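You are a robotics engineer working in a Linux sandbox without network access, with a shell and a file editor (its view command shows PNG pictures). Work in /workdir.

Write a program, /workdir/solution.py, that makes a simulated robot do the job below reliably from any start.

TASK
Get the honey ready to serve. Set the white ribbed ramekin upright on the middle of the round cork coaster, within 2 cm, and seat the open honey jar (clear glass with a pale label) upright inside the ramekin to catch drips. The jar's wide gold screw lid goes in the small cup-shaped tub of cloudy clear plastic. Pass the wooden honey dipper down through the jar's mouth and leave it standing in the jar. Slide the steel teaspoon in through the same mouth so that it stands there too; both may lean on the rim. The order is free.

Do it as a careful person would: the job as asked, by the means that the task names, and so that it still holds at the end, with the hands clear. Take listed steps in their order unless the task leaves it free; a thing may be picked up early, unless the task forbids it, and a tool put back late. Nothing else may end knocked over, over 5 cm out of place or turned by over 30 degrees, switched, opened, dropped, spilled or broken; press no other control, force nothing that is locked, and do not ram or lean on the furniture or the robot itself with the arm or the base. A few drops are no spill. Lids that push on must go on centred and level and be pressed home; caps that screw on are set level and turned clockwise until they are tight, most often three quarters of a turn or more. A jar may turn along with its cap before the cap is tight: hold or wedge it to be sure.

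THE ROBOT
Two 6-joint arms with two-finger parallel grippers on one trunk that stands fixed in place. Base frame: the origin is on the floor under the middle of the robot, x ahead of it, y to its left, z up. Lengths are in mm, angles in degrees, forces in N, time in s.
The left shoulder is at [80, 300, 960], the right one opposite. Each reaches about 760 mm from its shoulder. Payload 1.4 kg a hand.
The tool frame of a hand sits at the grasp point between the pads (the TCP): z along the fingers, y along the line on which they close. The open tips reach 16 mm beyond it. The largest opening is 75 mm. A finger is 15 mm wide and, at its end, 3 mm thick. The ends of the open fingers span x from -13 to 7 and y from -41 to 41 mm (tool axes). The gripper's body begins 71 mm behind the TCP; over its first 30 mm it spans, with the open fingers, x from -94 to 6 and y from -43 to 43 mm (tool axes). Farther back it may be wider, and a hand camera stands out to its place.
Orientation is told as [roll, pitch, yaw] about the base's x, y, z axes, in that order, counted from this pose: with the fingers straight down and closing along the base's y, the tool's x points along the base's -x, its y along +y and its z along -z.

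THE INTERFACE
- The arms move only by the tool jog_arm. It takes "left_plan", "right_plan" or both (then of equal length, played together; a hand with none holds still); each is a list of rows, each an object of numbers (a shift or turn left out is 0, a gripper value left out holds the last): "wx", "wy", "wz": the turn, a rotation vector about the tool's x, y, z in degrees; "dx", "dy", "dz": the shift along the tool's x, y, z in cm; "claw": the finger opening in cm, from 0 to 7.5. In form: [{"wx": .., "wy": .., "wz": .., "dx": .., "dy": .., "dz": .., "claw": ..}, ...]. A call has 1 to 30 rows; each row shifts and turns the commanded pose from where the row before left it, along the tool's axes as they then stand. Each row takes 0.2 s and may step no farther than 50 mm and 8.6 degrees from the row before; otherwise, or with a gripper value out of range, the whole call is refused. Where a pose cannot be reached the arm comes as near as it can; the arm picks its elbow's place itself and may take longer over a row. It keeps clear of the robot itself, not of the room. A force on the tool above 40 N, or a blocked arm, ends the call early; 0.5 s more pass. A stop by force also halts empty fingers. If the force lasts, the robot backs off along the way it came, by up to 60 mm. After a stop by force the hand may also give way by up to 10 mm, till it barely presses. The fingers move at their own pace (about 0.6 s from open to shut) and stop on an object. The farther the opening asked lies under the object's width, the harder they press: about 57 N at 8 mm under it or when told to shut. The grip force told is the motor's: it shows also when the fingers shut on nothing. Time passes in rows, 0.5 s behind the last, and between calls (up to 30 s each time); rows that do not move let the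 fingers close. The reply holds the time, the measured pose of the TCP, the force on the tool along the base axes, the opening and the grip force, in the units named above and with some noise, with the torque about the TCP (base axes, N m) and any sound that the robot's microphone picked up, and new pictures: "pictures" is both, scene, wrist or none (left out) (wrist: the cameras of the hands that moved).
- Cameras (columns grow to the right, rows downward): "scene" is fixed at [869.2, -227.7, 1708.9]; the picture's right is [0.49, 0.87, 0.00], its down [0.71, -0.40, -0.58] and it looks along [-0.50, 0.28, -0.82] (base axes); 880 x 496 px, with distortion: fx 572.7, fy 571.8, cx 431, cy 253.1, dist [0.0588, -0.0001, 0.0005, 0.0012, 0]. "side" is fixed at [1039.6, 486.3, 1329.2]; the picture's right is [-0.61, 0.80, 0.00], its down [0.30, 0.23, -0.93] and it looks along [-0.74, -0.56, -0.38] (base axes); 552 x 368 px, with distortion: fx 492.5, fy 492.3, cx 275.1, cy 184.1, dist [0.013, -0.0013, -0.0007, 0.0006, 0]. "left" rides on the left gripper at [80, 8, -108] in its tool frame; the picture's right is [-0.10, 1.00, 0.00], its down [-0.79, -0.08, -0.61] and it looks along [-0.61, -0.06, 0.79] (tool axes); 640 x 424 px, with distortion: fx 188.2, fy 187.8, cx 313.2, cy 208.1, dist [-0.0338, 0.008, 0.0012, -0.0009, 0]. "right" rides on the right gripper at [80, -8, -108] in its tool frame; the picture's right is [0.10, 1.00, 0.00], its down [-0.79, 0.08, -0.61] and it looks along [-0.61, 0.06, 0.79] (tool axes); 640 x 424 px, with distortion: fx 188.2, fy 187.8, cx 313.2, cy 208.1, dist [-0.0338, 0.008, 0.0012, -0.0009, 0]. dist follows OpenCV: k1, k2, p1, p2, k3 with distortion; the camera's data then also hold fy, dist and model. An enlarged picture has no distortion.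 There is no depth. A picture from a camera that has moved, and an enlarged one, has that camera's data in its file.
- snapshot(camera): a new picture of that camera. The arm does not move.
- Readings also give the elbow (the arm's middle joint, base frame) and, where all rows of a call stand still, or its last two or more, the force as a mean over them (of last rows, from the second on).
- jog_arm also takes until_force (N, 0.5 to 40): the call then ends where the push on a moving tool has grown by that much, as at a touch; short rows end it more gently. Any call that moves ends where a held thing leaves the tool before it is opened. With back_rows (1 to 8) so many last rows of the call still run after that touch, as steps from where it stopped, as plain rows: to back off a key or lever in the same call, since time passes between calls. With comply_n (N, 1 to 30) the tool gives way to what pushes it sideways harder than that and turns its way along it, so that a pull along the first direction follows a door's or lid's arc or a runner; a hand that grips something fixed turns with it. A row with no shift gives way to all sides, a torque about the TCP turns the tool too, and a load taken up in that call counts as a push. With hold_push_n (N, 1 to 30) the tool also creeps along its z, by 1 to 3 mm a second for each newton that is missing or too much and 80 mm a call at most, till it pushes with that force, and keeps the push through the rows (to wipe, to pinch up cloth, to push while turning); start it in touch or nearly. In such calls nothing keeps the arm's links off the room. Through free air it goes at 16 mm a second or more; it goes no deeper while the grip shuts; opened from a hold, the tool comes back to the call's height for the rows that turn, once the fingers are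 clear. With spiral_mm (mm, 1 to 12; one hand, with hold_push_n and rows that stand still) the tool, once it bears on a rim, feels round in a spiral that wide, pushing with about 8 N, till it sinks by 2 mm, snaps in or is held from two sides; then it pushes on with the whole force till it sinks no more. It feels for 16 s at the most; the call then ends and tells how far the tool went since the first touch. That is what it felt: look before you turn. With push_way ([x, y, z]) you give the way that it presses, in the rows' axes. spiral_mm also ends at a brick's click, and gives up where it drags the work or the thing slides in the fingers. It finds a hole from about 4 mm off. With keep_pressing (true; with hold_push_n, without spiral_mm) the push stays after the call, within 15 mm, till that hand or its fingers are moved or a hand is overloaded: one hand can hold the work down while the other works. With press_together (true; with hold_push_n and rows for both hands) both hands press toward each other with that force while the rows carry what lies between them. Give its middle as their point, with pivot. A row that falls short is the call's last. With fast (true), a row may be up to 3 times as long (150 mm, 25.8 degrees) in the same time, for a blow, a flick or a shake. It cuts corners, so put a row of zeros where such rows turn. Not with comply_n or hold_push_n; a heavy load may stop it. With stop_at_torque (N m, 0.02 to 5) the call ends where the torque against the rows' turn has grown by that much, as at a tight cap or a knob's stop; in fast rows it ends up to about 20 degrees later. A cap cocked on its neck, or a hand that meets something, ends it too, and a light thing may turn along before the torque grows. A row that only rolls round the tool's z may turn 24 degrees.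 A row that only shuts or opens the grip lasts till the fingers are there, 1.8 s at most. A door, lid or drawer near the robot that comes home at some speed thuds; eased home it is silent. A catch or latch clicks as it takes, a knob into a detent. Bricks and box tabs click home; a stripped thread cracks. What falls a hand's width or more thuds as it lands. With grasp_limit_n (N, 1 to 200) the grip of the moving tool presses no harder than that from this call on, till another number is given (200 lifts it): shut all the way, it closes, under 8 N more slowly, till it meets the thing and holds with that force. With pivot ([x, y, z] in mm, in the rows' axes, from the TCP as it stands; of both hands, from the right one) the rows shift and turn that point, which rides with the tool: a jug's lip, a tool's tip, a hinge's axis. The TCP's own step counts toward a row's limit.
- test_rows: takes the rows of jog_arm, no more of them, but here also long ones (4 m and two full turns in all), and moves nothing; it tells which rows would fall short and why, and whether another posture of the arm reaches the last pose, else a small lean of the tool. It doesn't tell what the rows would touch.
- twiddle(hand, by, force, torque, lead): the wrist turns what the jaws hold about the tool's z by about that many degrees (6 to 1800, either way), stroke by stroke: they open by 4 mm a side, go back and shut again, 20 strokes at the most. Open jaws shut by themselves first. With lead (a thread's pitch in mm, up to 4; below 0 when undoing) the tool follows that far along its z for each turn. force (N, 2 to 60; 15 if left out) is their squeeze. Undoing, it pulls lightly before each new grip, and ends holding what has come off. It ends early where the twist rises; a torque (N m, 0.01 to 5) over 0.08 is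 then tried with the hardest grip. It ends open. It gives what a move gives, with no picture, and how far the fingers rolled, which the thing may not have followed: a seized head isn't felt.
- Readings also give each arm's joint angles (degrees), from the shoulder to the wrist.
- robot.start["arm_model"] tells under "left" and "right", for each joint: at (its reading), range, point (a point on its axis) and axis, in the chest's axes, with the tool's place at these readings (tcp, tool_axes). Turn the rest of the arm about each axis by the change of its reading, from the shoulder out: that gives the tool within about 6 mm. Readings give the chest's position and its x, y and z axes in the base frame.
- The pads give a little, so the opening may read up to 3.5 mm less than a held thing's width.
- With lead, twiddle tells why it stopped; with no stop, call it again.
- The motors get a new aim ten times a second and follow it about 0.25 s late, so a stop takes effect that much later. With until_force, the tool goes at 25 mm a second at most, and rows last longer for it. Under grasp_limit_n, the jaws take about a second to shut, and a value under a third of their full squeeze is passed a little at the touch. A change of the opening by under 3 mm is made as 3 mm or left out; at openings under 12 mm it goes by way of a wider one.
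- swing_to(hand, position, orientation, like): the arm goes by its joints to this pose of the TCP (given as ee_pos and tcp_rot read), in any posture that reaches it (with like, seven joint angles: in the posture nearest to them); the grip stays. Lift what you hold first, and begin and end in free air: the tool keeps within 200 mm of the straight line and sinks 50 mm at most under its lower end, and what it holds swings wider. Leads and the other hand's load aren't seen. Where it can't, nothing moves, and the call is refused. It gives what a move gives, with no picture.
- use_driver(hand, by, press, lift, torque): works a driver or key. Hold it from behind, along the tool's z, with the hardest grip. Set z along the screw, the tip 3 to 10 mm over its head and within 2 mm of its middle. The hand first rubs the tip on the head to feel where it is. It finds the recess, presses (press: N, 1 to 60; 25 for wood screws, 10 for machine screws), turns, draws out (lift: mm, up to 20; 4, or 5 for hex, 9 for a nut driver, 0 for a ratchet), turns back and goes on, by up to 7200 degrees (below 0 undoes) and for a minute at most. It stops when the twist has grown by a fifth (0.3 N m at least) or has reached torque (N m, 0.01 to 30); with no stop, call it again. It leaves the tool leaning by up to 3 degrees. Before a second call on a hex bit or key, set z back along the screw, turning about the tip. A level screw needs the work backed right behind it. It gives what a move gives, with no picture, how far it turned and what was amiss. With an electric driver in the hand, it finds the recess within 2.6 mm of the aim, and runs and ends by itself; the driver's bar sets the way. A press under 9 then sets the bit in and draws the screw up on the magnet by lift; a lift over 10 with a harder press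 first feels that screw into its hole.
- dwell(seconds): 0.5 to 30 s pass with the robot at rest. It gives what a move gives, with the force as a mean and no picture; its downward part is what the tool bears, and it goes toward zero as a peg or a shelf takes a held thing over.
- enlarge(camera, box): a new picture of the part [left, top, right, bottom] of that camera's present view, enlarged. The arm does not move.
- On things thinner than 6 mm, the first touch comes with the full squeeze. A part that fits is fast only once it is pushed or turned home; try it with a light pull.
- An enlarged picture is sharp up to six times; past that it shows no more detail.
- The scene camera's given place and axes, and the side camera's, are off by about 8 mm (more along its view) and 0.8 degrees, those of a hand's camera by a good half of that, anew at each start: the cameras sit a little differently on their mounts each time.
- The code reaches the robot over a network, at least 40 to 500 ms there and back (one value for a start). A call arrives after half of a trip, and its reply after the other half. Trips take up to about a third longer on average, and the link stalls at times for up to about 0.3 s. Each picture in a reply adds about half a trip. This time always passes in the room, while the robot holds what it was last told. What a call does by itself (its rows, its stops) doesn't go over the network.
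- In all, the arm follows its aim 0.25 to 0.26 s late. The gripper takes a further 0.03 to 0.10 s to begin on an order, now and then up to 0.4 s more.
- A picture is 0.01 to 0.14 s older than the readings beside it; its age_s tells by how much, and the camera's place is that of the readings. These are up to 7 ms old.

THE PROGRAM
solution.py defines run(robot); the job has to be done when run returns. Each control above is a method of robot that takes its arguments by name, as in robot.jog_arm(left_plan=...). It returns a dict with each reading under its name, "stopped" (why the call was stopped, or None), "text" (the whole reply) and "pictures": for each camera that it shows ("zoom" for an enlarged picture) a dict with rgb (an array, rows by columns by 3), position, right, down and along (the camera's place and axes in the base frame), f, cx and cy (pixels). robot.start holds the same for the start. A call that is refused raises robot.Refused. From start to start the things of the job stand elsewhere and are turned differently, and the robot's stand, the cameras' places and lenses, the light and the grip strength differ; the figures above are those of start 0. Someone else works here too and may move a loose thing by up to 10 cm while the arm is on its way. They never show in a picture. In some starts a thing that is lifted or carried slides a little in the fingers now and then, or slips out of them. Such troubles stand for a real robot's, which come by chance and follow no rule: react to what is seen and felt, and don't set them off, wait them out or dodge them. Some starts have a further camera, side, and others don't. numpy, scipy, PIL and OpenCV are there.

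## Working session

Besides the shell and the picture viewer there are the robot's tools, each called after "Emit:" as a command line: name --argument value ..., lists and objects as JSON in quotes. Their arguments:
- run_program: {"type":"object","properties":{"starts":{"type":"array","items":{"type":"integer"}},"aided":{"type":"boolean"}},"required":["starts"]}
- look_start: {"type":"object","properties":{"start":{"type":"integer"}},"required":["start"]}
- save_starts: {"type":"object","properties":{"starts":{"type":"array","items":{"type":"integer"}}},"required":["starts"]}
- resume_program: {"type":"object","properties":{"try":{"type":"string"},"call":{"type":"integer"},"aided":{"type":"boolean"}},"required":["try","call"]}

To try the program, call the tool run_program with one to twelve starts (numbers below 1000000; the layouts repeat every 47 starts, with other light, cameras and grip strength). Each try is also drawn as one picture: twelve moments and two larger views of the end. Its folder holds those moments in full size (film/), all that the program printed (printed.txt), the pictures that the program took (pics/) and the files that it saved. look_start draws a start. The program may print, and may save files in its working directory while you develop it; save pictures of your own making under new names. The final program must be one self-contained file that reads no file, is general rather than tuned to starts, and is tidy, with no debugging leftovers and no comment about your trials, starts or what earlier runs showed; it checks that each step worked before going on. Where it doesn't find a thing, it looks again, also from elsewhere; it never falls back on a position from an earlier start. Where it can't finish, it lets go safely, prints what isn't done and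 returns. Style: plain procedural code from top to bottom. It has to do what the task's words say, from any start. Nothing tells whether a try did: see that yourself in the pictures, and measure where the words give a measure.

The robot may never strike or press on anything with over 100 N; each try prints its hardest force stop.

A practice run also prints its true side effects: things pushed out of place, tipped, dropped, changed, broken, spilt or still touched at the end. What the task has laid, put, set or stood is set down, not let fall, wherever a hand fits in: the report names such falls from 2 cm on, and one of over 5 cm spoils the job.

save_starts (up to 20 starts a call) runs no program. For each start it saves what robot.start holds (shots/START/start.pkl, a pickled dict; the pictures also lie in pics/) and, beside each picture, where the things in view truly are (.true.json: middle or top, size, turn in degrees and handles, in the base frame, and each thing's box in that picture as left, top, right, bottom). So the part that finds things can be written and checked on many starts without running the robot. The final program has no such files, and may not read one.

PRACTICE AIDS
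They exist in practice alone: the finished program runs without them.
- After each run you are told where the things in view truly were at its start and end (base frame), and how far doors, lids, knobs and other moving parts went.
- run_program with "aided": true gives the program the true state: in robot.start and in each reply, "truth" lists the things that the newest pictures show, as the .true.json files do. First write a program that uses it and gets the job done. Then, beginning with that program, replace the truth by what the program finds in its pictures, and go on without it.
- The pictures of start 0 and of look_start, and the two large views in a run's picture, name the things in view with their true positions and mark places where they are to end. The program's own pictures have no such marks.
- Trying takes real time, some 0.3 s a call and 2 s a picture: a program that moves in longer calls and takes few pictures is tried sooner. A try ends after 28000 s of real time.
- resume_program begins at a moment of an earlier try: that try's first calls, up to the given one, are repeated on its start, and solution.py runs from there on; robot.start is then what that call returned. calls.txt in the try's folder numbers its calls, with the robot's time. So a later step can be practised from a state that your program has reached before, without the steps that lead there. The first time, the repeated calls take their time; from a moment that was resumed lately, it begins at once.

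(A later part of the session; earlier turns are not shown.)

```bash
cd /workdir; wc src/*; cat src/a_geometry.py src/b_shapes.py src/c_vision.py
```

```text
  133   762  5308 src/a_geometry.py
   70   561  3727 src/b_shapes.py
  151  1153  8201 src/c_vision.py
   80   652  4486 src/d_room.py
  133   758  5816 src/e_motion.py
  128   780  6582 src/f_seeing.py
  166  1062  7870 src/g_finding.py
  137  1205  8127 src/h_planning.py
  213  1308  9736 src/i_handling.py
  101   506  4332 src/j_job.py
 1312  8747 64185 total
"""Serve the honey: ramekin on the coaster, jar in the ramekin, lid in the tub, dipper and spoon in the jar.

Lengths are in mm and angles in degrees. A pose is a 4 x 4 matrix in the base frame; most functions also take
stacks of poses. A thing's own z is its axis: up from the foot of a round thing, toward the head of a utensil.
"""
from types import SimpleNamespace

import cv2
import numpy as np
from scipy.optimize import least_squares
from scipy.spatial import ConvexHull
from scipy.spatial.transform import Rotation

# ---------------------------------------------------------------- geometry

X, Y, Z = 0, 1, 2
UP = np.array([0.0, 0.0, 1.0])
COUNTER = 900.0
SIDE = {'left': 1, 'right': -1}
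UPPER_ARM, FOREARM, WRIST_LINK, ELBOW_BEND = 264.0, 252.3, 73.9, 13.75
WRIST = np.array([-43.3, 0.0, -166.6])  # in the tool frame
JOINT_LOW = np.array([-148.0, -88, 26, -88, -88, -118])
JOINT_HIGH = np.array([148.0, 118, 175, 88, 88, 118])


def shift(x, y=None, z=None):
    """Pose that shifts by a vector, or by three components."""
    v = np.asarray(x, float) if y is None else np.stack(np.broadcast_arrays(x, y, z), -1)
    pose = np.broadcast_to(np.eye(4), v.shape[:-1] + (4, 4)).copy()
    pose[..., :3, 3] = v
    return pose


def spin(axis, angle):
    """Pose that turns about x, y or z."""
    a = np.radians(angle)
    i, j = (axis + 1) % 3, (axis + 2) % 3
    pose = shift(np.zeros(np.shape(a) + (3,)))
    pose[..., i, i] = pose[..., j, j] = np.cos(a)
    pose[..., j, i], pose[..., i, j] = np.sin(a), -np.sin(a)
    return pose


def twist(v):
    """Pose from a shift (three numbers) and a rotation vector (three more)."""
    v = np.asarray(v, float)
    pose = shift(v[..., :3])
    pose[..., :3, :3] = Rotation.from_rotvec(np.radians(v[..., 3:]).reshape(-1, 3)).as_matrix().reshape(pose[..., :3, :3].shape)
    return pose


def untwist(pose):
    """The six numbers that twist() turns into this pose."""
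    turn = Rotation.from_matrix(pose[..., :3, :3].reshape(-1, 3, 3)).as_rotvec(degrees=True)
    return np.concatenate([pose[..., :3, 3], turn.reshape(pose.shape[:-2] + (3,))], -1)


def inverse(pose):
    out = pose.copy()
    out[..., :3, :3] = np.swapaxes(pose[..., :3, :3], -1, -2)
    out[..., :3, 3] = -np.einsum('...ji,...j->...i', pose[..., :3, :3], pose[..., :3, 3])
    return out


def apply(pose, points):
    """Points (n x 3) carried by a pose."""
    return points @ np.swapaxes(pose[..., :3, :3], -1, -2) + pose[..., None, :3, 3]


def length(v):
    return np.linalg.norm(v, axis=-1)


def shoulder(hand):
    return np.array([60.0, 300.0 * SIDE[hand], 960.0])


def links(hand, q):
    """Poses of shoulder, elbow, forearm end, wrist and tool for the joint angles q."""
    q = np.moveaxis(np.asarray(q, float), -1, 0)
    base = shift(shoulder(hand)) @ spin(Z, q[0]) @ shift(20, 0, 0)
    elbow = base @ spin(Y, q[1]) @ shift(0, 0, UPPER_ARM)
    fore = elbow @ spin(Y, q[2] - ELBOW_BEND) @ shift(0, 0, FOREARM)
    wrist = fore @ spin(Y, q[3] + ELBOW_BEND) @ shift(0, 0, WRIST_LINK)
    return base, elbow, fore, wrist, wrist @ spin(X, -q[4]) @ spin(Z, q[5]) @ shift(-WRIST)


def tool_pose(hand, q):
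    return links(hand, q)[-1]


def joint_angles(hand, pose):
    """Base yaw, shoulder, elbow, wrist pitch, wrist yaw and roll for a tool pose; if it is too far, for one short of it."""
    x, z = pose[..., :3, X], pose[..., :3, Z]
    w = pose[..., :3, 3] + pose[..., :3, :3] @ WRIST - shoulder(hand)
    yaw = np.arctan2(w[..., 1], w[..., 0])
    c, s = np.cos(yaw), np.sin(yaw)
    sway = np.arcsin(np.clip(z[..., 1] * c - z[..., 0] * s, -1, 1))
    pitch = np.arctan2(z[..., 0] * c + z[..., 1] * s, z[..., 2]) % (2 * np.pi)
    out = length(w[..., :2]) - 20 - WRIST_LINK * np.sin(pitch)
    up = w[..., 2] - WRIST_LINK * np.cos(pitch)
    cosine = (out ** 2 + up ** 2 - UPPER_ARM ** 2 - FOREARM ** 2) / (2 * UPPER_ARM * FOREARM)
    bend = np.maximum(np.arccos(np.clip(cosine, -1, 1)), np.radians(JOINT_LOW[2] - ELBOW_BEND))
    lean = np.arctan2(out, up) - np.arctan2(FOREARM * np.sin(bend), UPPER_ARM + FOREARM * np.cos(bend))
    level_x = np.stack([np.cos(pitch) * c, np.cos(pitch) * s, -np.sin(pitch)], -1)
    roll = np.arctan2((x * np.cross(z, level_x)).sum(-1), (x * level_x).sum(-1))
    q = np.degrees(np.stack([yaw, lean, bend, pitch - lean - bend, sway, roll], -1))
    return q + [0, 0, ELBOW_BEND, -ELBOW_BEND, 0, 0]


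def joint_room(q):
    """Degrees left to the nearest joint limit; near a straight elbow, half the millimetres of reach that are left."""
    now, most = (np.cos(np.radians(elbow - ELBOW_BEND) / 2) for elbow in (q[..., 2], JOINT_LOW[2]))
    return np.minimum(np.minimum(q - JOINT_LOW, JOINT_HIGH - q).min(-1), (most - now) * (UPPER_ARM + FOREARM) / 2)


def read_pose(reply, hand):
    pose = shift(reply[hand + '_ee_pos'])
    pose[:3, :3] = Rotation.from_euler('xyz', reply[hand + '_tcp_rot'], degrees=True).as_matrix()
    return pose @ spin(Y, 180)


def hand_pose(yaw, tilt):
    """Orientation of a hand whose fingers lean from straight down toward the heading yaw, camera below."""
    return spin(Z, yaw) @ spin(Y, 180 - np.asarray(tilt))


def heading(v):
    return np.degrees(np.arctan2(v[..., 1], v[..., 0]))


def angle_between(a, b):
    return np.degrees(np.arctan2(length(np.cross(a, b)), (a * b).sum(-1)))


# ---------------------------------------------------------------- what the things look like

# Round things: walls as (radius, height), and edges that run round as (radius, height, the part that shows).
NEAR, FAR, BOTH = (-90, 90), (90, 270), (-180, 180)
WALLS = {
    'coaster': [(50, 0), (50, 6)],
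    'lid': [(30, 1), (30, 12)],
    'ramekin': [(43, 4), (43, 34), (44.7, 38), (44.7, 43)],
    'jar': [(35, 6), (35, 62), (34, 66), (28.5, 78), (26.7, 84), (26.7, 95)],
    'tub': [(32.8, 3), (37.4, 70)],
    'dipper': [(3.5, -70), (4.5, -63), (4, -30), (3.5, 20), (4.1, 27), (7.6, 34), (10.6, 40), (12, 50), (10.7, 60),
               (7.5, 66), (5.8, 70)],
    'spoon': [(2.9, -70), (4.2, -66), (4, -55), (3.2, -30), (1.9, 0), (1.8, 20), (3.2, 25), (9.5, 30), (13, 37),
              (14.7, 46), (13.1, 55), (9.7, 63), (6.2, 68), (3, 70)],
}
RINGS = {
    'coaster': [(50, 0.3, NEAR), (50, 6, FAR)],
    'lid': [(30, 0.5, NEAR), (29.2, 13.3, FAR), (23.5, 13.5, BOTH)],
    'ramekin': [(42, 1.5, NEAR), (39.2, 45, NEAR), (43.3, 44.8, FAR), (38.3, 44.5, FAR)],
    'jar': [(34.2, 2.5, NEAR), (25, 95.5, BOTH), (27.5, 81.5, NEAR), (26.5, 90, NEAR), (35, 56.5, NEAR)],
    'tub': [(32.5, 0.5, NEAR), (37.6, 71, BOTH), (37.7, 56.5, BOTH)],
}
SPOON_ARCH = [4.2, 4.4, 5.3, 1.3, -4.7, -7.4, -5.8, -4.2, -3, -2.5, -3, -3.7, -4.2, -4.2]  # x at the points of WALLS
UTENSILS = ('dipper', 'spoon')
LOOK = {'coaster': 'warm', 'lid': 'warm', 'ramekin': 'pale', 'jar': 'pale', 'tub': 'pale', 'dipper': 'warm', 'spoon': 'steel'}
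HEIGHT = {'coaster': 6, 'lid': 14, 'ramekin': 46, 'jar': 96, 'tub': 72, 'dipper': 0, 'spoon': 0}
RADIUS = {name: max(r for r, _ in wall) for name, wall in WALLS.items()}
FLOOR = {'coaster': 6, 'ramekin': 8, 'jar': 4, 'tub': 4}  # where a thing inside or on top comes to rest
LYING = {'dipper': shift(0, 0, 8.3) @ spin(Y, 86.7), 'spoon': shift(0, 0, 7) @ spin(Y, 90)}


def on_counter(name, x, y, yaw=0.0):
    """Pose of a thing at rest on the counter."""
    return shift(x, y, COUNTER) @ spin(Z, yaw) @ LYING.get(name, np.eye(4))


def middle(name, pose):
    return pose[..., :3, 3] + pose[..., :3, Z] * HEIGHT[name] / 2


def outline(name, distance):
    """Points on a thing's visible edges and their directions, for an eye that far out along the thing's x."""
    radius, height = np.array(WALLS[name], float).T
    z = np.arange(height[0] + 1.5, height[-1], 3.5)
    points, ways = [], []
    for side in (-1, 1):
        line = []
        for at in (z, z + 0.5):
            r = np.interp(at, height, radius)
            x = np.interp(at, height, SPOON_ARCH) if name == 'spoon' else r * np.minimum(r / distance, 0.9)
            line.append(np.stack([x, side * (r if name == 'spoon' else np.sqrt(r * r - x * x)), at], -1))
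        points.append(line[0])
        ways.append(2 * (line[1] - line[0]))
    for r, at, (first, last) in RINGS.get(name, []):
        a = np.radians(np.arange(first + 5, last, 10))
        points.append(np.stack([r * np.cos(a), r * np.sin(a), at + 0 * a], -1))
        ways.append(np.stack([-np.sin(a), np.cos(a), 0 * a], -1))
    return np.concatenate(points), np.concatenate(ways)


def finger_outline():
    """Points and directions along the open fingers' edges as the hand's own camera sees them."""
    edge = np.array([(-19, 37.5, -0.3), (-15, 37.5, 5), (-4.5, 37.5, 15.7), (6, 37.5, 15.9), (6, 40, 16), (6, 45.2, -11.5), (6, 51.4, -27)])
    along = np.array([0, 3, 10, 17, 20, 30, 35])
    line = np.stack([np.interp(np.arange(36), along, column) for column in edge.T], -1)
    line = np.stack([line, line * [1, -1, 1]])
    ways = (line[:, 1:] - line[:, :-1]).reshape(-1, 3)
    return (line[:, 1:] + line[:, :-1]).reshape(-1, 3) / 2, ways / length(ways)[:, None]


# ---------------------------------------------------------------- matching shapes to pictures

RANDOM = np.random.default_rng(0)


def edge_field(grey):
    """Edge direction (as a doubled angle) times its strength relative to the surroundings."""
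    grey = cv2.GaussianBlur(grey, (0, 0), 1.0)
    gx, gy = cv2.Sobel(grey, cv2.CV_32F, 1, 0), cv2.Sobel(grey, cv2.CV_32F, 0, 1)
    energy = gx * gx + gy * gy + 1e-3
    noise = np.quantile(energy[::3, ::3], 0.3) + 0.3
    weight = 1 / np.sqrt(energy * (cv2.GaussianBlur(energy, (0, 0), 5) + 8 * noise))
    return np.dstack([(gx * gx - gy * gy) * weight, 2 * gx * gy * weight]).astype(np.float32)


def make_view(picture, pose, target):
    """An undistorted picture of the target point from this camera pose, with maps (0 to 1) of what it shows."""
    scale = picture['f'] / length(target - pose[:3, 3])  # pixels for a millimetre
    rgb = picture['rgb'].astype(np.float32)
    some = rgb[::4, ::4].reshape(-1, 3)
    white = np.median(some[some.sum(1) >= np.quantile(some.sum(1), 0.75)], axis=0)
    tint = cv2.GaussianBlur(rgb / (white + 1), (0, 0), 1.0)
    red, green, blue = cv2.split(tint)
    warm = np.clip(np.minimum(red - blue, 3 * (red - green) + 0.15) / (red + 0.15) / 0.2, 0, 1)
    pale = np.clip(1.3 - np.ptp(tint, axis=2) / (tint.max(2) + 0.15) / 0.17, 0, 1)
    wide, narrow = (np.ones((2 * int(mm * scale + 0.5) + 1,) * 2, np.uint8) for mm in (16, 1.5))
    odd = np.maximum(cv2.morphologyEx(np.minimum(green, 1), cv2.MORPH_BLACKHAT, wide) - 0.05,
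                     cv2.morphologyEx(green, cv2.MORPH_GRADIENT, narrow))
    lens = np.array([[picture['f'], 0, picture['cx']], [0, picture['f'], picture['cy']], [0, 0, 1]])
    return {'pose': pose, 'lens': lens, 'scale': scale, 'rgb': rgb, 'edges': {}, 'warm': warm, 'pale': pale,
            'steel': np.clip((odd - 0.06) / 0.1, 0, 1) * np.minimum(2 * pale, 1),
            'bare': np.clip((green - 0.5) / 0.2, 0, 1) * pale, 'clear': np.ones_like(green)}


def pixels(view, poses, points):
    """Where points, given in the frames of these poses, lie in the picture."""
    camera = (view['lens'] @ (inverse(view['pose']) @ poses)[..., :3, :]).astype(np.float32)
    p = camera[..., :3] @ np.asarray(points, np.float32).T + camera[..., 3:]
    depth = np.maximum(p[..., 2, :], 1)
    return p[..., 0, :] / depth, p[..., 1, :] / depth


def sample(image, u, v):
    rows = (-1, max(u.shape))
    return cv2.remap(image, u.reshape(rows), v.reshape(rows), cv2.INTER_LINEAR).reshape(u.shape + image.shape[2:])


def share(view, kind, poses, points):
    """Mean of one of the view's maps over these points."""
    return sample(view[kind], *pixels(view, poses, points)).mean(-1)


def edges(view, warm, blur):
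    """The view's edge field, for warm or for pale things, blurred by that many millimetres."""
    key = (warm, round(2 * blur * view['scale']) / 2)
    if key not in view['edges']:
        if key[1] == 0:
            view['edges'][key] = edge_field(view['rgb'][..., 2] + 0 if warm else view['rgb'].mean(2))
        else:
            view['edges'][key] = cv2.GaussianBlur(edges(view, warm, 0), (0, 0), key[1])
    return view['edges'][key]


def edge_match(view, poses, points, ways, field):
    """Mean strength of the picture's edges along the given ones, as far as these are not hidden."""
    u, v = pixels(view, poses, points)
    du, dv = pixels(view, poses, points + ways)
    du, dv = du - u, dv - v
    found, seen = sample(field, u, v), sample(view['clear'], u, v)
    along = (found[..., 0] * (dv * dv - du * du) - found[..., 1] * 2 * du * dv) / (du * du + dv * dv + 1e-6)
    return (np.tanh(1.5 * along) * seen).sum(-1) / np.maximum(seen.sum(-1), 0.6 * len(points))


def match(view, name, poses, blur=0.5):
    """How well the picture shows the thing at each of the poses (0 to 1); blur makes near misses count."""
    eye = np.einsum('...ji,...j->...i', poses[..., :3, :3], view['pose'][:3, 3] - poses[..., :3, 3])
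    if name != 'spoon':
        poses = poses @ spin(Z, heading(eye))
    points, ways = outline(name, np.mean(length(eye[..., :2])))
    centre = np.array([0, 0, HEIGHT[name] / 2])
    inside = pixels(view, poses, (points - centre) * [1, 0.55, 0.93] + centre)
    seen = sample(view['clear'], *inside)
    colour = (sample(view[LOOK[name]], *inside) * seen).sum(-1) / (seen.sum(-1) + 1e-6)
    return colour * edge_match(view, poses, points, ways, edges(view, LOOK[name] == 'warm', blur))


def suits(view, name, poses):
    """From 0 to 1: a lying utensil stands out from bare counter all round it; the counter shows through the tub."""
    if name == 'tub':
        return share(view, 'bare', poses, [[x, y, z] for x in (-20, 20) for y in (-20, 20) for z in (5, 35)])
    if name not in UTENSILS:
        return 1
    beside = [[3, side * y, z] for y, z in ((14, -62), (14, -48), (14, -25), (14, 0), (25, 46)) for side in (-1, 1)]
    beside += [[3, 0, -82], [-3, 0, 83]]
    around = share(view, 'bare', poses, beside) * (1 - 0.7 * share(view, LOOK[name], poses, beside))
    handle = share(view, LOOK[name], poses, [[3, 0, -64], [3, 0, -48], [1, 0, -30], [-2, 0, -12], [-4, 0, 8]])
    head = np.minimum(*(share(view, LOOK[name], poses, [[-2, y, z] for z in (41, 48, 55)]) for y in (-7, 7)))
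    return np.minimum(around / 0.8, 1) * handle * np.minimum(head / 0.8, 1)


def climb(score, spread, rounds=8, starts=1):
    """The numbers, of about the sizes in spread, that score best; sought by sampling ever closer round the best."""
    count, found = 20 * max(np.count_nonzero(spread > 0.01), 3) ** 2, []
    for _ in range(starts):
        best, shape = np.zeros(len(spread)), np.eye(len(spread))
        for blur in np.geomspace(2.0, 0.5, rounds):
            tries = best + RANDOM.standard_normal((count, len(spread))) @ shape.T
            top = tries[np.argsort(-score(tries * spread, blur))[:24]]
            steps = top - (best + top.mean(0)) / 2
            shape = np.linalg.cholesky(0.8 * steps.T @ steps / len(top) + 0.2 * shape @ shape.T)
            best = top[:8].mean(0)
        found.append(best * spread)
    return found[score(np.array(found), 0.5).argmax()]


def refine(views, name, pose, spread, rounds=8, starts=1, loyalty=0.0, about=None):
    """The pose near this one that fits the views best, and its score. Spread: mm and degrees along the axes of about."""
    about, spread = shift(middle(name, pose)) if about is None else about, np.array(spread) + 1e-6

    def moved(v):
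        return about @ twist(v) @ inverse(about) @ pose

    def score(v, blur):
        return sum(match(view, name, moved(v), blur) for view in views) - loyalty * length(v / spread) ** 2

    best = moved(climb(score, spread, rounds, starts))
    return best, max(match(view, name, best) for view in views)


def likely_places(view, name, low, high, count, rise=0.0):
    """The best distinct (pose, score) for a thing at rest between two corners, that high above the counter."""
    x, y = (a.ravel() for a in np.meshgrid(np.arange(low[0], high[0], 4.0), np.arange(low[1], high[1], 4.0)))
    poses = shift(UP * rise) @ on_counter(name, x, y)
    if name in UTENSILS:
        around = [[0, 20 * np.cos(a), 20 * np.sin(a)] for a in np.arange(8) * np.pi / 4]
        thin = share(view, LOOK[name], poses, [[-3, 0, 0]]) * share(view, 'bare', poses, around)
        keep = np.argsort(-thin)[:np.clip(len(x) // 10, 100, 1000)]
        poses = on_counter(name, x[keep], y[keep], np.arange(0, 360, 4.0)[:, None])
        fit = np.concatenate([suits(view, name, part) for part in np.array_split(poses, 15)])
        poses = poses.reshape(-1, 4, 4)[np.argsort(-fit.ravel())[:3000]]
    parts = np.array_split(poses, len(poses) // 3000 + 1)
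    score = np.concatenate([match(view, name, part, 1.8) * suits(view, name, part) for part in parts])
    places = []
    for _ in range(count):
        pose = poses[score.argmax()]
        score[(length(poses[:, :3, 3] - pose[:3, 3]) < 25) & (poses[:, :3, Z] @ pose[:3, Z] > 0.9)] = -1
        pose, fit = refine([view], name, pose, [2, 2, 0, 0, 0, 2 * (name in UTENSILS)], 6)
        places.append((pose, fit * suits(view, name, pose)))
    return sorted(places, key=lambda place: -place[1])
```

```bash
cd /workdir; cat src/d_room.py src/e_motion.py src/f_seeing.py
```

```text
# ---------------------------------------------------------------- keeping clear

# A hand is a set of balls (x, y, z, radius) in the tool frame; a thing is a set of cylinders (radius, from, to).
FINGER = np.array([(2, 1.5, 12, 4), (-5, 1.5, 12, 4), (1, 2.5, 2, 5), (-12, 2.5, 2, 5), (0, 4, -11, 6), (-20, 4, -11, 6),
                   (-2, 7, -26, 8), (-30, 7, -26, 8), (-5, 10, -42, 11), (-42, 8, -42, 10), (-6, 12, -58, 12), (-62, 10, -60, 11)])
BODY = np.array([(x, y, -82, 17) for x in (-10, -44, -78) for y in (-28, 0, 28)]
                + [(-44, 0, -115, 31), (-44, 0, -150, 31), (-44, 0, -185, 38), (15, 0, -115, 14), (50, 0, -118, 14),
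                   (91, -8, -124, 19), (91, 8, -124, 19)], float)
SOLIDS = {name: [(RADIUS[name], 0, HEIGHT[name])] for name in HEIGHT}
SOLIDS.update(jar=[(35, 0, 72), (28, 72, 96)], dipper=[(4.5, -70, 30), (12, 30, 70)], spoon=[(6, -70, 25), (13, 25, 70)])


def hand_balls(opening):
    finger = FINGER + [0, opening / 2, 0, 0]
    return np.concatenate([finger, finger * [1, -1, 1, 1], BODY])


def thing_balls(name, pose):
    """Balls along a thing's surface."""
    if name in UTENSILS:
        balls = np.array([(0, 0, z, 4 if z < 30 else 10) for z in range(-66, 61, 14)], float)
    else:
        balls = np.array([(r * np.cos(a), r * np.sin(a), z, 0) for r, low, high in SOLIDS[name]
                          for z in np.linspace(low, high, 2 + (high - low) // 40) for a in np.arange(12) * np.pi / 6])
    return np.concatenate([apply(pose, balls[:, :3]), balls[:, 3:]], 1)


def clearance(job, poses, balls, skip=()):
    """Least gap between balls carried by each pose and the things, or the counter, other than those to skip."""
    points = apply(poses.astype(np.float32), balls[:, :3].astype(np.float32))
    gap = np.full(points.shape[:-1], 200.0) if 'counter' in skip else points[..., 2] - COUNTER
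    for name, pose in job.places.items():
        if name not in skip:
            p = apply(inverse(pose).astype(np.float32), points.reshape(-1, 3)).reshape(points.shape)
            out = np.hypot(p[..., 0], p[..., 1])
            for r, low, high in SOLIDS[name]:
                a, b = out - r, np.abs(p[..., 2] - (low + high) / 2) - (high - low) / 2
                gap = np.minimum(gap, np.hypot(np.maximum(a, 0), np.maximum(b, 0)) + np.minimum(np.maximum(a, b), 0))
    return (gap - balls[:, 3]).min(-1)


def overhang(job, points):
    """How far points lie outside the part of the counter that is known from the things on it."""
    return (points[..., :2] @ job.known_counter[:, :2].T + job.known_counter[:, 2]).max(-1)


def fall_risk(job, poses, height):
    """The held thing is carried low, well inside the counter and not over other things."""
    below = middle(job.held, poses) * [1, 1, 0] + UP * COUNTER
    gap = clearance(job, shift(below), np.array([[0, 0, 5, 25.0]]), ('counter', job.held))
    return (height / 50) ** 2 + (np.maximum(overhang(job, below) + 50, 0) / 20) ** 2 + np.clip(20 - gap, 0, 40) / 20


def route(job, hand, start, goal):
    """Waypoints (joint angles) between two postures: up and inward as far as it takes to stay clear."""
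    balls, skip = hand_balls(job.reply[hand + '_width']), ('counter',)
    if job.held:
        balls, skip = np.concatenate([balls, thing_balls(job.held, job.in_hand)]), ('counter', job.held)

    def detours(q):
        pose = tool_pose(hand, q)
        inward = (shoulder(hand) - pose[:3, 3]) * [1, 1, 0]
        steps = [inward / length(inward) * a + UP * b for a in (0, -50, 35, 80, 150) for b in (0, 30, 60, 100, 150)]
        options = joint_angles(hand, shift(steps) @ pose)
        return np.concatenate([[q], options[1:][joint_room(options[1:]) > 2]])

    def cost(a, b, count):
        poses = tool_pose(hand, np.linspace(*np.broadcast_arrays(a, b), count))
        steps = length(np.diff(poses[..., :3, 3], axis=0))
        above = (apply(poses, balls[:, :3])[..., 2] - balls[:, 3]).min(-1) - COUNTER
        gap = np.minimum(clearance(job, poses, balls, skip), 2 * above)[1:]
        risk = fall_risk(job, poses[1:] @ job.in_hand, above[1:]) if job.held else 0
        return (steps * (1 + risk + np.maximum(40 - gap, 0) ** 2 / 100 + 200 * (gap < 3))).sum(0)

    first, last = detours(start), detours(goal)
    total = cost(start, first, 10)[:, None] + cost(first[:, None], last, 22) + cost(last, goal, 10)
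    i, j = np.unravel_index(total.argmin(), total.shape)
    return [first[i]] * int(i > 0) + [last[j]] * int(j > 0) + [goal]


# ---------------------------------------------------------------- moving the arms

FRICTION = np.array([0.12, 0.55, 0.3, 0.3, 0.2, 0.2])  # how far each joint trails its command
# Parked, an arm is out of the fixed cameras' way, and its own camera overlooks the counter.
PARKED = {hand: np.array([20.0 * side, -58, 85, 72, -32 * side, 82 * side]) for hand, side in SIDE.items()}


class Mishap(Exception):
    """A step did not go as planned."""


def posture(job, hand):
    """The arm's true joint angles, as far as they are known."""
    return joint_angles(hand, read_pose(job.reply, hand)) + job.joint_error[hand]


def tool(job, hand):
    return tool_pose(hand, posture(job, hand))


def restart_command(job, hand):
    """Takes the arm's command to lie where the arm is."""
    pose = read_pose(job.reply, hand)
    job.arm[hand] = SimpleNamespace(command=pose, aim=joint_angles(hand, pose), lead=np.zeros(6), trim=np.zeros(6))


def jog(job, hand, rows, **options):
    job.reply = job.robot.jog_arm(**{hand + '_plan': rows}, **options)
    off = untwist(inverse(job.arm[hand].command) @ read_pose(job.reply, hand))
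    if job.reply['stopped'] or length(off[:3]) > 45 or length(off[3:]) > 10:
        restart_command(job, hand)
        raise Mishap(f"the {hand} arm stopped: {job.reply['stopped'] or 'it cannot follow'}")


def drive(job, hand, path):
    """Plays a path of true joint angles, leading each joint by its friction."""
    arm = job.arm[hand]
    poses = [arm.command]
    for q in path - job.joint_error[hand]:
        arm.lead = np.clip(arm.lead + 3 * (q - arm.aim), -FRICTION, FRICTION)
        arm.aim = q
        poses.append(tool_pose(hand, np.clip(q + arm.lead + arm.trim, JOINT_LOW, JOINT_HIGH)))
    poses = np.array(poses)
    steps = untwist(inverse(poses[:-1]) @ poses[1:]) / [10, 10, 10, 1, 1, 1]
    rows = [dict(zip(('dx', 'dy', 'dz', 'wx', 'wy', 'wz'), map(float, step))) for step in steps]
    for i in range(0, len(rows), 30):
        arm.command = poses[min(i + 30, len(rows))]
        jog(job, hand, rows[i:i + 30])


def row_count(poses, step):
    """Rows that a finely sampled path needs at that many millimetres a row."""
    moves = untwist(inverse(poses[:-1]) @ poses[1:])
    return int(len(moves) * max(length(moves[:, :3]).max() / step, length(moves[:, 3:]).max() / (step / 5))) + 1


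def swing(job, hand, goal):
    """Goes to a posture by a route that is clear of the things."""
    path = [job.arm[hand].aim + job.joint_error[hand]]
    for q in route(job, hand, path[0], goal):
        count = row_count(tool_pose(hand, np.linspace(path[-1], q, 20)), 30 if not job.held else 22 if job.held in UTENSILS else 15)
        path += [*np.linspace(path[-1], q, count + 1)[1:], q]
    drive(job, hand, np.array(path[1:]))


def glide(job, hand, goal, step=10):
    """Goes straight toward a tool pose, once."""
    arm = job.arm[hand]
    start = tool_pose(hand, arm.aim + job.joint_error[hand])
    move = untwist(inverse(start) @ goal)
    count = row_count(twist(np.linspace(0, move, 3)), step)
    path = joint_angles(hand, start @ twist(np.linspace(0, move, count + 1)[1:]))
    if joint_room(path).min() < -5:
        raise Mishap(f'the {hand} arm cannot reach there')
    drive(job, hand, path)


def shortfall(job, hand, goal, point):
    """How far a point of the tool frame still is from where the goal pose puts it."""
    return (goal - tool(job, hand))[:3] @ [*point, 1]


def trim(job, hand, goal, point, gain):
    """Corrects the joints' commands for how far the tool, and above all one point of it, is from the goal."""
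    q = posture(job, hand)
    back = inverse(tool_pose(hand, q) @ shift(point))
    effect, miss = untwist(back @ tool_pose(hand, q + np.eye(6)) @ shift(point)), untwist(back @ goal @ shift(point))
    job.arm[hand].trim += np.clip(gain * np.linalg.solve(effect @ effect.T + np.eye(6), effect @ miss), -1.2, 1.2)


def settle(job, hand, goal, within=1.5, point=(0, 0, 0), slack=4.0):
    """Goes straight to a tool pose, till a point of the tool is within so much sideways and the slack in height."""
    glide(job, hand, goal)
    for _ in range(8):
        miss = shortfall(job, hand, goal, point)
        if length(miss[:2]) < within and abs(miss[2]) < max(slack, within):
            return
        trim(job, hand, goal, point, 0.7)
        glide(job, hand, goal)


def travel(job, hand, goal, within=4.0, point=(0, 0, 0)):
    swing(job, hand, joint_angles(hand, goal))
    settle(job, hand, goal, within, point)


def touch_down(job, hand, goal, point=(0, 0, 0), way=UP):
    """Comes down toward a tool pose till something bears the hand. Returns how high above the pose that is."""
    height, lag = -shortfall(job, hand, goal, point)[2], 0
    ahead = (tool_pose(hand, job.arm[hand].aim + job.joint_error[hand]) - goal)[2] @ [*point, 1] - height
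    while lag < (4 if job.held and height < 5 else 10) and height > -12:  # pressing would push a held thing outward
        step = np.clip(height / 4, 4, 8)
        glide(job, hand, shift(way * (height - step) + UP * (ahead - lag)) @ goal, 4)
        sunk = height + shortfall(job, hand, goal, point)[2]
        height, lag = height - sunk, lag + step - sunk
        if sunk > 0.4 * step:
            trim(job, hand, shift(way * height) @ goal, point, 0.5)
    return height


def set_fingers(job, hand, opening, force=200):
    jog(job, hand, [{'claw': opening / 10}, {'dx': 0.0}], grasp_limit_n=force)
    return job.reply[hand + '_width']


def park(job, hand):
    job.arm[hand].trim[:] = 0
    swing(job, hand, PARKED[hand])
    job.robot.swing_to(hand=hand, position=job.reply[hand + '_ee_pos'], orientation=job.reply[hand + '_tcp_rot'],
                       like=job.reply[hand + '_joint angles'])  # makes the command known again
    restart_command(job, hand)


# ---------------------------------------------------------------- cameras and their calibration

FINGERTIPS = np.array([0.0, 0.0, 10.0])


def stated_pose(picture):
    pose = shift(picture['position'])
    pose[:3, :3] = Rotation.from_matrix(np.array([picture['right'], picture['down'], picture['along']]).T).as_matrix()
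    return pose


def camera_pose(job, camera, q=None):
    """Where a camera truly is, as far as that is known; a hand's camera for the joint readings q."""
    error = twist(job.camera_error[camera])
    if camera not in SIDE:
        return job.mount[camera] @ error
    q = posture(job, camera) if q is None else q + job.joint_error[camera]
    return tool_pose(camera, q) @ shift(FINGERTIPS) @ error @ shift(-FINGERTIPS) @ job.mount[camera]


def take_view(job, camera, points, box=None):
    """An enlarged picture round these points, with the arms masked out; None if they are out of the camera's view."""
    whole = job.robot.start['pictures'][camera]
    size = np.array(whole['rgb'].shape[1::-1])
    if box is None:
        lens = np.array([[whole['f'], 0, whole['cx']], [0, whole['f'], whole['cy']], [0, 0, 1]])
        corners = np.clip(np.transpose(pixels({'lens': lens, 'pose': camera_pose(job, camera)}, np.eye(4), points)), 0, size)
        if np.ptp(corners, axis=0).min() < 12:
            return None
        half = np.maximum(np.ptp(corners, axis=0), size / 6) / 2
        centre = np.clip((corners.min(0) + corners.max(0)) / 2, half, size - half)
        box = [*(centre - half), *(centre + half)]
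    picture = job.robot.enlarge(camera=camera, box=[int(v) for v in box])['pictures']['zoom']
    q = joint_angles(camera, stated_pose(picture) @ inverse(job.mount[camera])) if camera in SIDE else None
    view = make_view(picture, camera_pose(job, camera, q), np.mean(points, axis=0))
    view.update(camera=camera, q=q)
    for hand in SIDE:
        *joints, pose = links(hand, posture(job, hand))
        balls = hand_balls(job.reply[hand + '_width'])
        hide(view, apply(pose, balls[:, :3]), balls[:, 3], np.mean(points, axis=0))
        if hand != camera:
            for a, b in zip(joints, joints[1:]):
                hide(view, np.linspace(a[:3, 3], b[:3, 3], 9), np.full(9, 42), np.mean(points, axis=0))
    return view


def hide(view, centres, radii, target):
    """Leaves out of the matching what lies behind these balls."""
    depth = (centres - view['pose'][:3, 3]) @ view['pose'][:3, Z]
    for u, v, z, r in zip(*pixels(view, np.eye(4), centres), depth, radii):
        if 2 * r < z < length(target - view['pose'][:3, 3]) + 30:
            cv2.circle(view['clear'], (int(u), int(v)), int(r * view['lens'][0, 0] / z), 0.0, -1)


def without(view, name, pose):
    """The view with all that this thing covers left out of the matching."""
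    corners = np.transpose(pixels(view, np.eye(4), surroundings(name, pose, 2))).astype(np.int32)
    return {**view, 'clear': cv2.fillConvexPoly(view['clear'].copy(), cv2.convexHull(corners), 0.0)}


def surroundings(name, pose, margin):
    """Points that span a thing and a margin round it."""
    points = thing_balls(name, pose)[:, :3]
    return np.concatenate([points + margin * step for step in np.concatenate([np.eye(3), -np.eye(3)]) * [1, 1, 0.5]])


def note_sighting(job, view, name, pose):
    """Keeps where a camera saw a thing at rest, for the calibration."""
    if name not in job.mark:
        job.mark[name] = len(job.marks)
        job.marks.append(middle(name, pose))
    pose = refine([view], name, pose, [2, 2, 2, 0, 0, 0])[0]
    seen = inverse(view['pose'])[:3] @ [*middle(name, pose), 1]
    job.sightings.append((view['camera'], view['q'], job.mark[name], seen))


def calibrate(job):
    """Fits the joints' and cameras' errors and the things' places to all sightings; the latest count the most."""
    cameras = list(job.mount)
    sizes = [[0.4, 0.4, 1.0, 0.5, 0.5, 0.5] if camera in SIDE else [8, 8, 14, 0.8, 0.8, 0.8] for camera in cameras]
    usual = [[*job.finger_shift[camera], 0, 0, 0] if camera in SIDE else [0] * 6 for camera in cameras]
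    marks = np.array(job.marks)
    groups = []
    for camera in cameras:
        mine = [sighting[1:] for sighting in job.sightings if sighting[0] == camera]
        if mine:
            q, index, seen = (np.array(column) for column in zip(*mine))
            elsewhere = np.minimum(length(q - q[-1]) / 20, 1.5) if camera in SIDE else 0
            groups.append((camera, q, index, seen, 0.6 + elsewhere + 0.001 * length(seen)))

    def misfit(v):
        job.joint_error = dict(zip(SIDE, v[:12].reshape(2, 6)))
        errors = v[12:12 + 6 * len(cameras)].reshape(-1, 6)
        job.camera_error = dict(zip(cameras, errors))
        marks[:, :2] = v[12 + 6 * len(cameras):].reshape(-1, 2)
        out = [v[:12] / 2.0, ((errors - usual) / sizes).ravel()]
        for camera, q, index, seen, size in groups:
            miss = apply(inverse(camera_pose(job, camera, q)), marks[index, None])[:, 0] - seen
            ray = seen / length(seen)[:, None]
            along = (miss * ray).sum(1, keepdims=True)
            miss = (miss - along * ray) / size[:, None] + ray * along / (0.04 * length(seen)[:, None])
            excess = (miss ** 2).sum(1, keepdims=True) / 4 + 1e-9
            out.append((miss * np.sqrt(np.log1p(excess) / excess)).ravel())  # a false sighting counts for little
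        return np.concatenate(out)

    start = np.concatenate([*job.joint_error.values(), *job.camera_error.values(), marks[:, :2].ravel()])
    misfit(least_squares(misfit, start, x_scale='jac', ftol=1e-4, max_nfev=40).x)
    job.marks = list(marks)
    for name, index in job.mark.items():
        job.places[name] = shift((marks[index] - middle(name, job.places[name])) * [1, 1, 0]) @ job.places[name]


def measure_fingers(job, hand, views):
    """Finds how the hand's camera sits from where its open fingers show in several pictures."""
    lens = views[0]['lens']
    brightest = {'rgb': np.max([view['rgb'] for view in views], axis=0), 'f': lens[0, 0], 'cx': lens[0, 2], 'cy': lens[1, 2]}
    view, (points, ways) = make_view(brightest, job.mount[hand], FINGERTIPS), finger_outline()

    def score(offsets, blur):
        return edge_match(view, shift(offsets), points, ways, edges(view, False, 0.7 * blur))

    grid = np.stack(np.meshgrid(*[np.arange(-16, 17, 2.0)] * 3), -1).reshape(-1, 3)
    rough = grid[score(grid, 2).argmax()]
    offset = rough + climb(lambda v, blur: score(rough + v, blur), np.full(3, 2.0), 10)
    if score(offset, 0.5) > 0.7:
        job.finger_shift[hand] = -offset
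```

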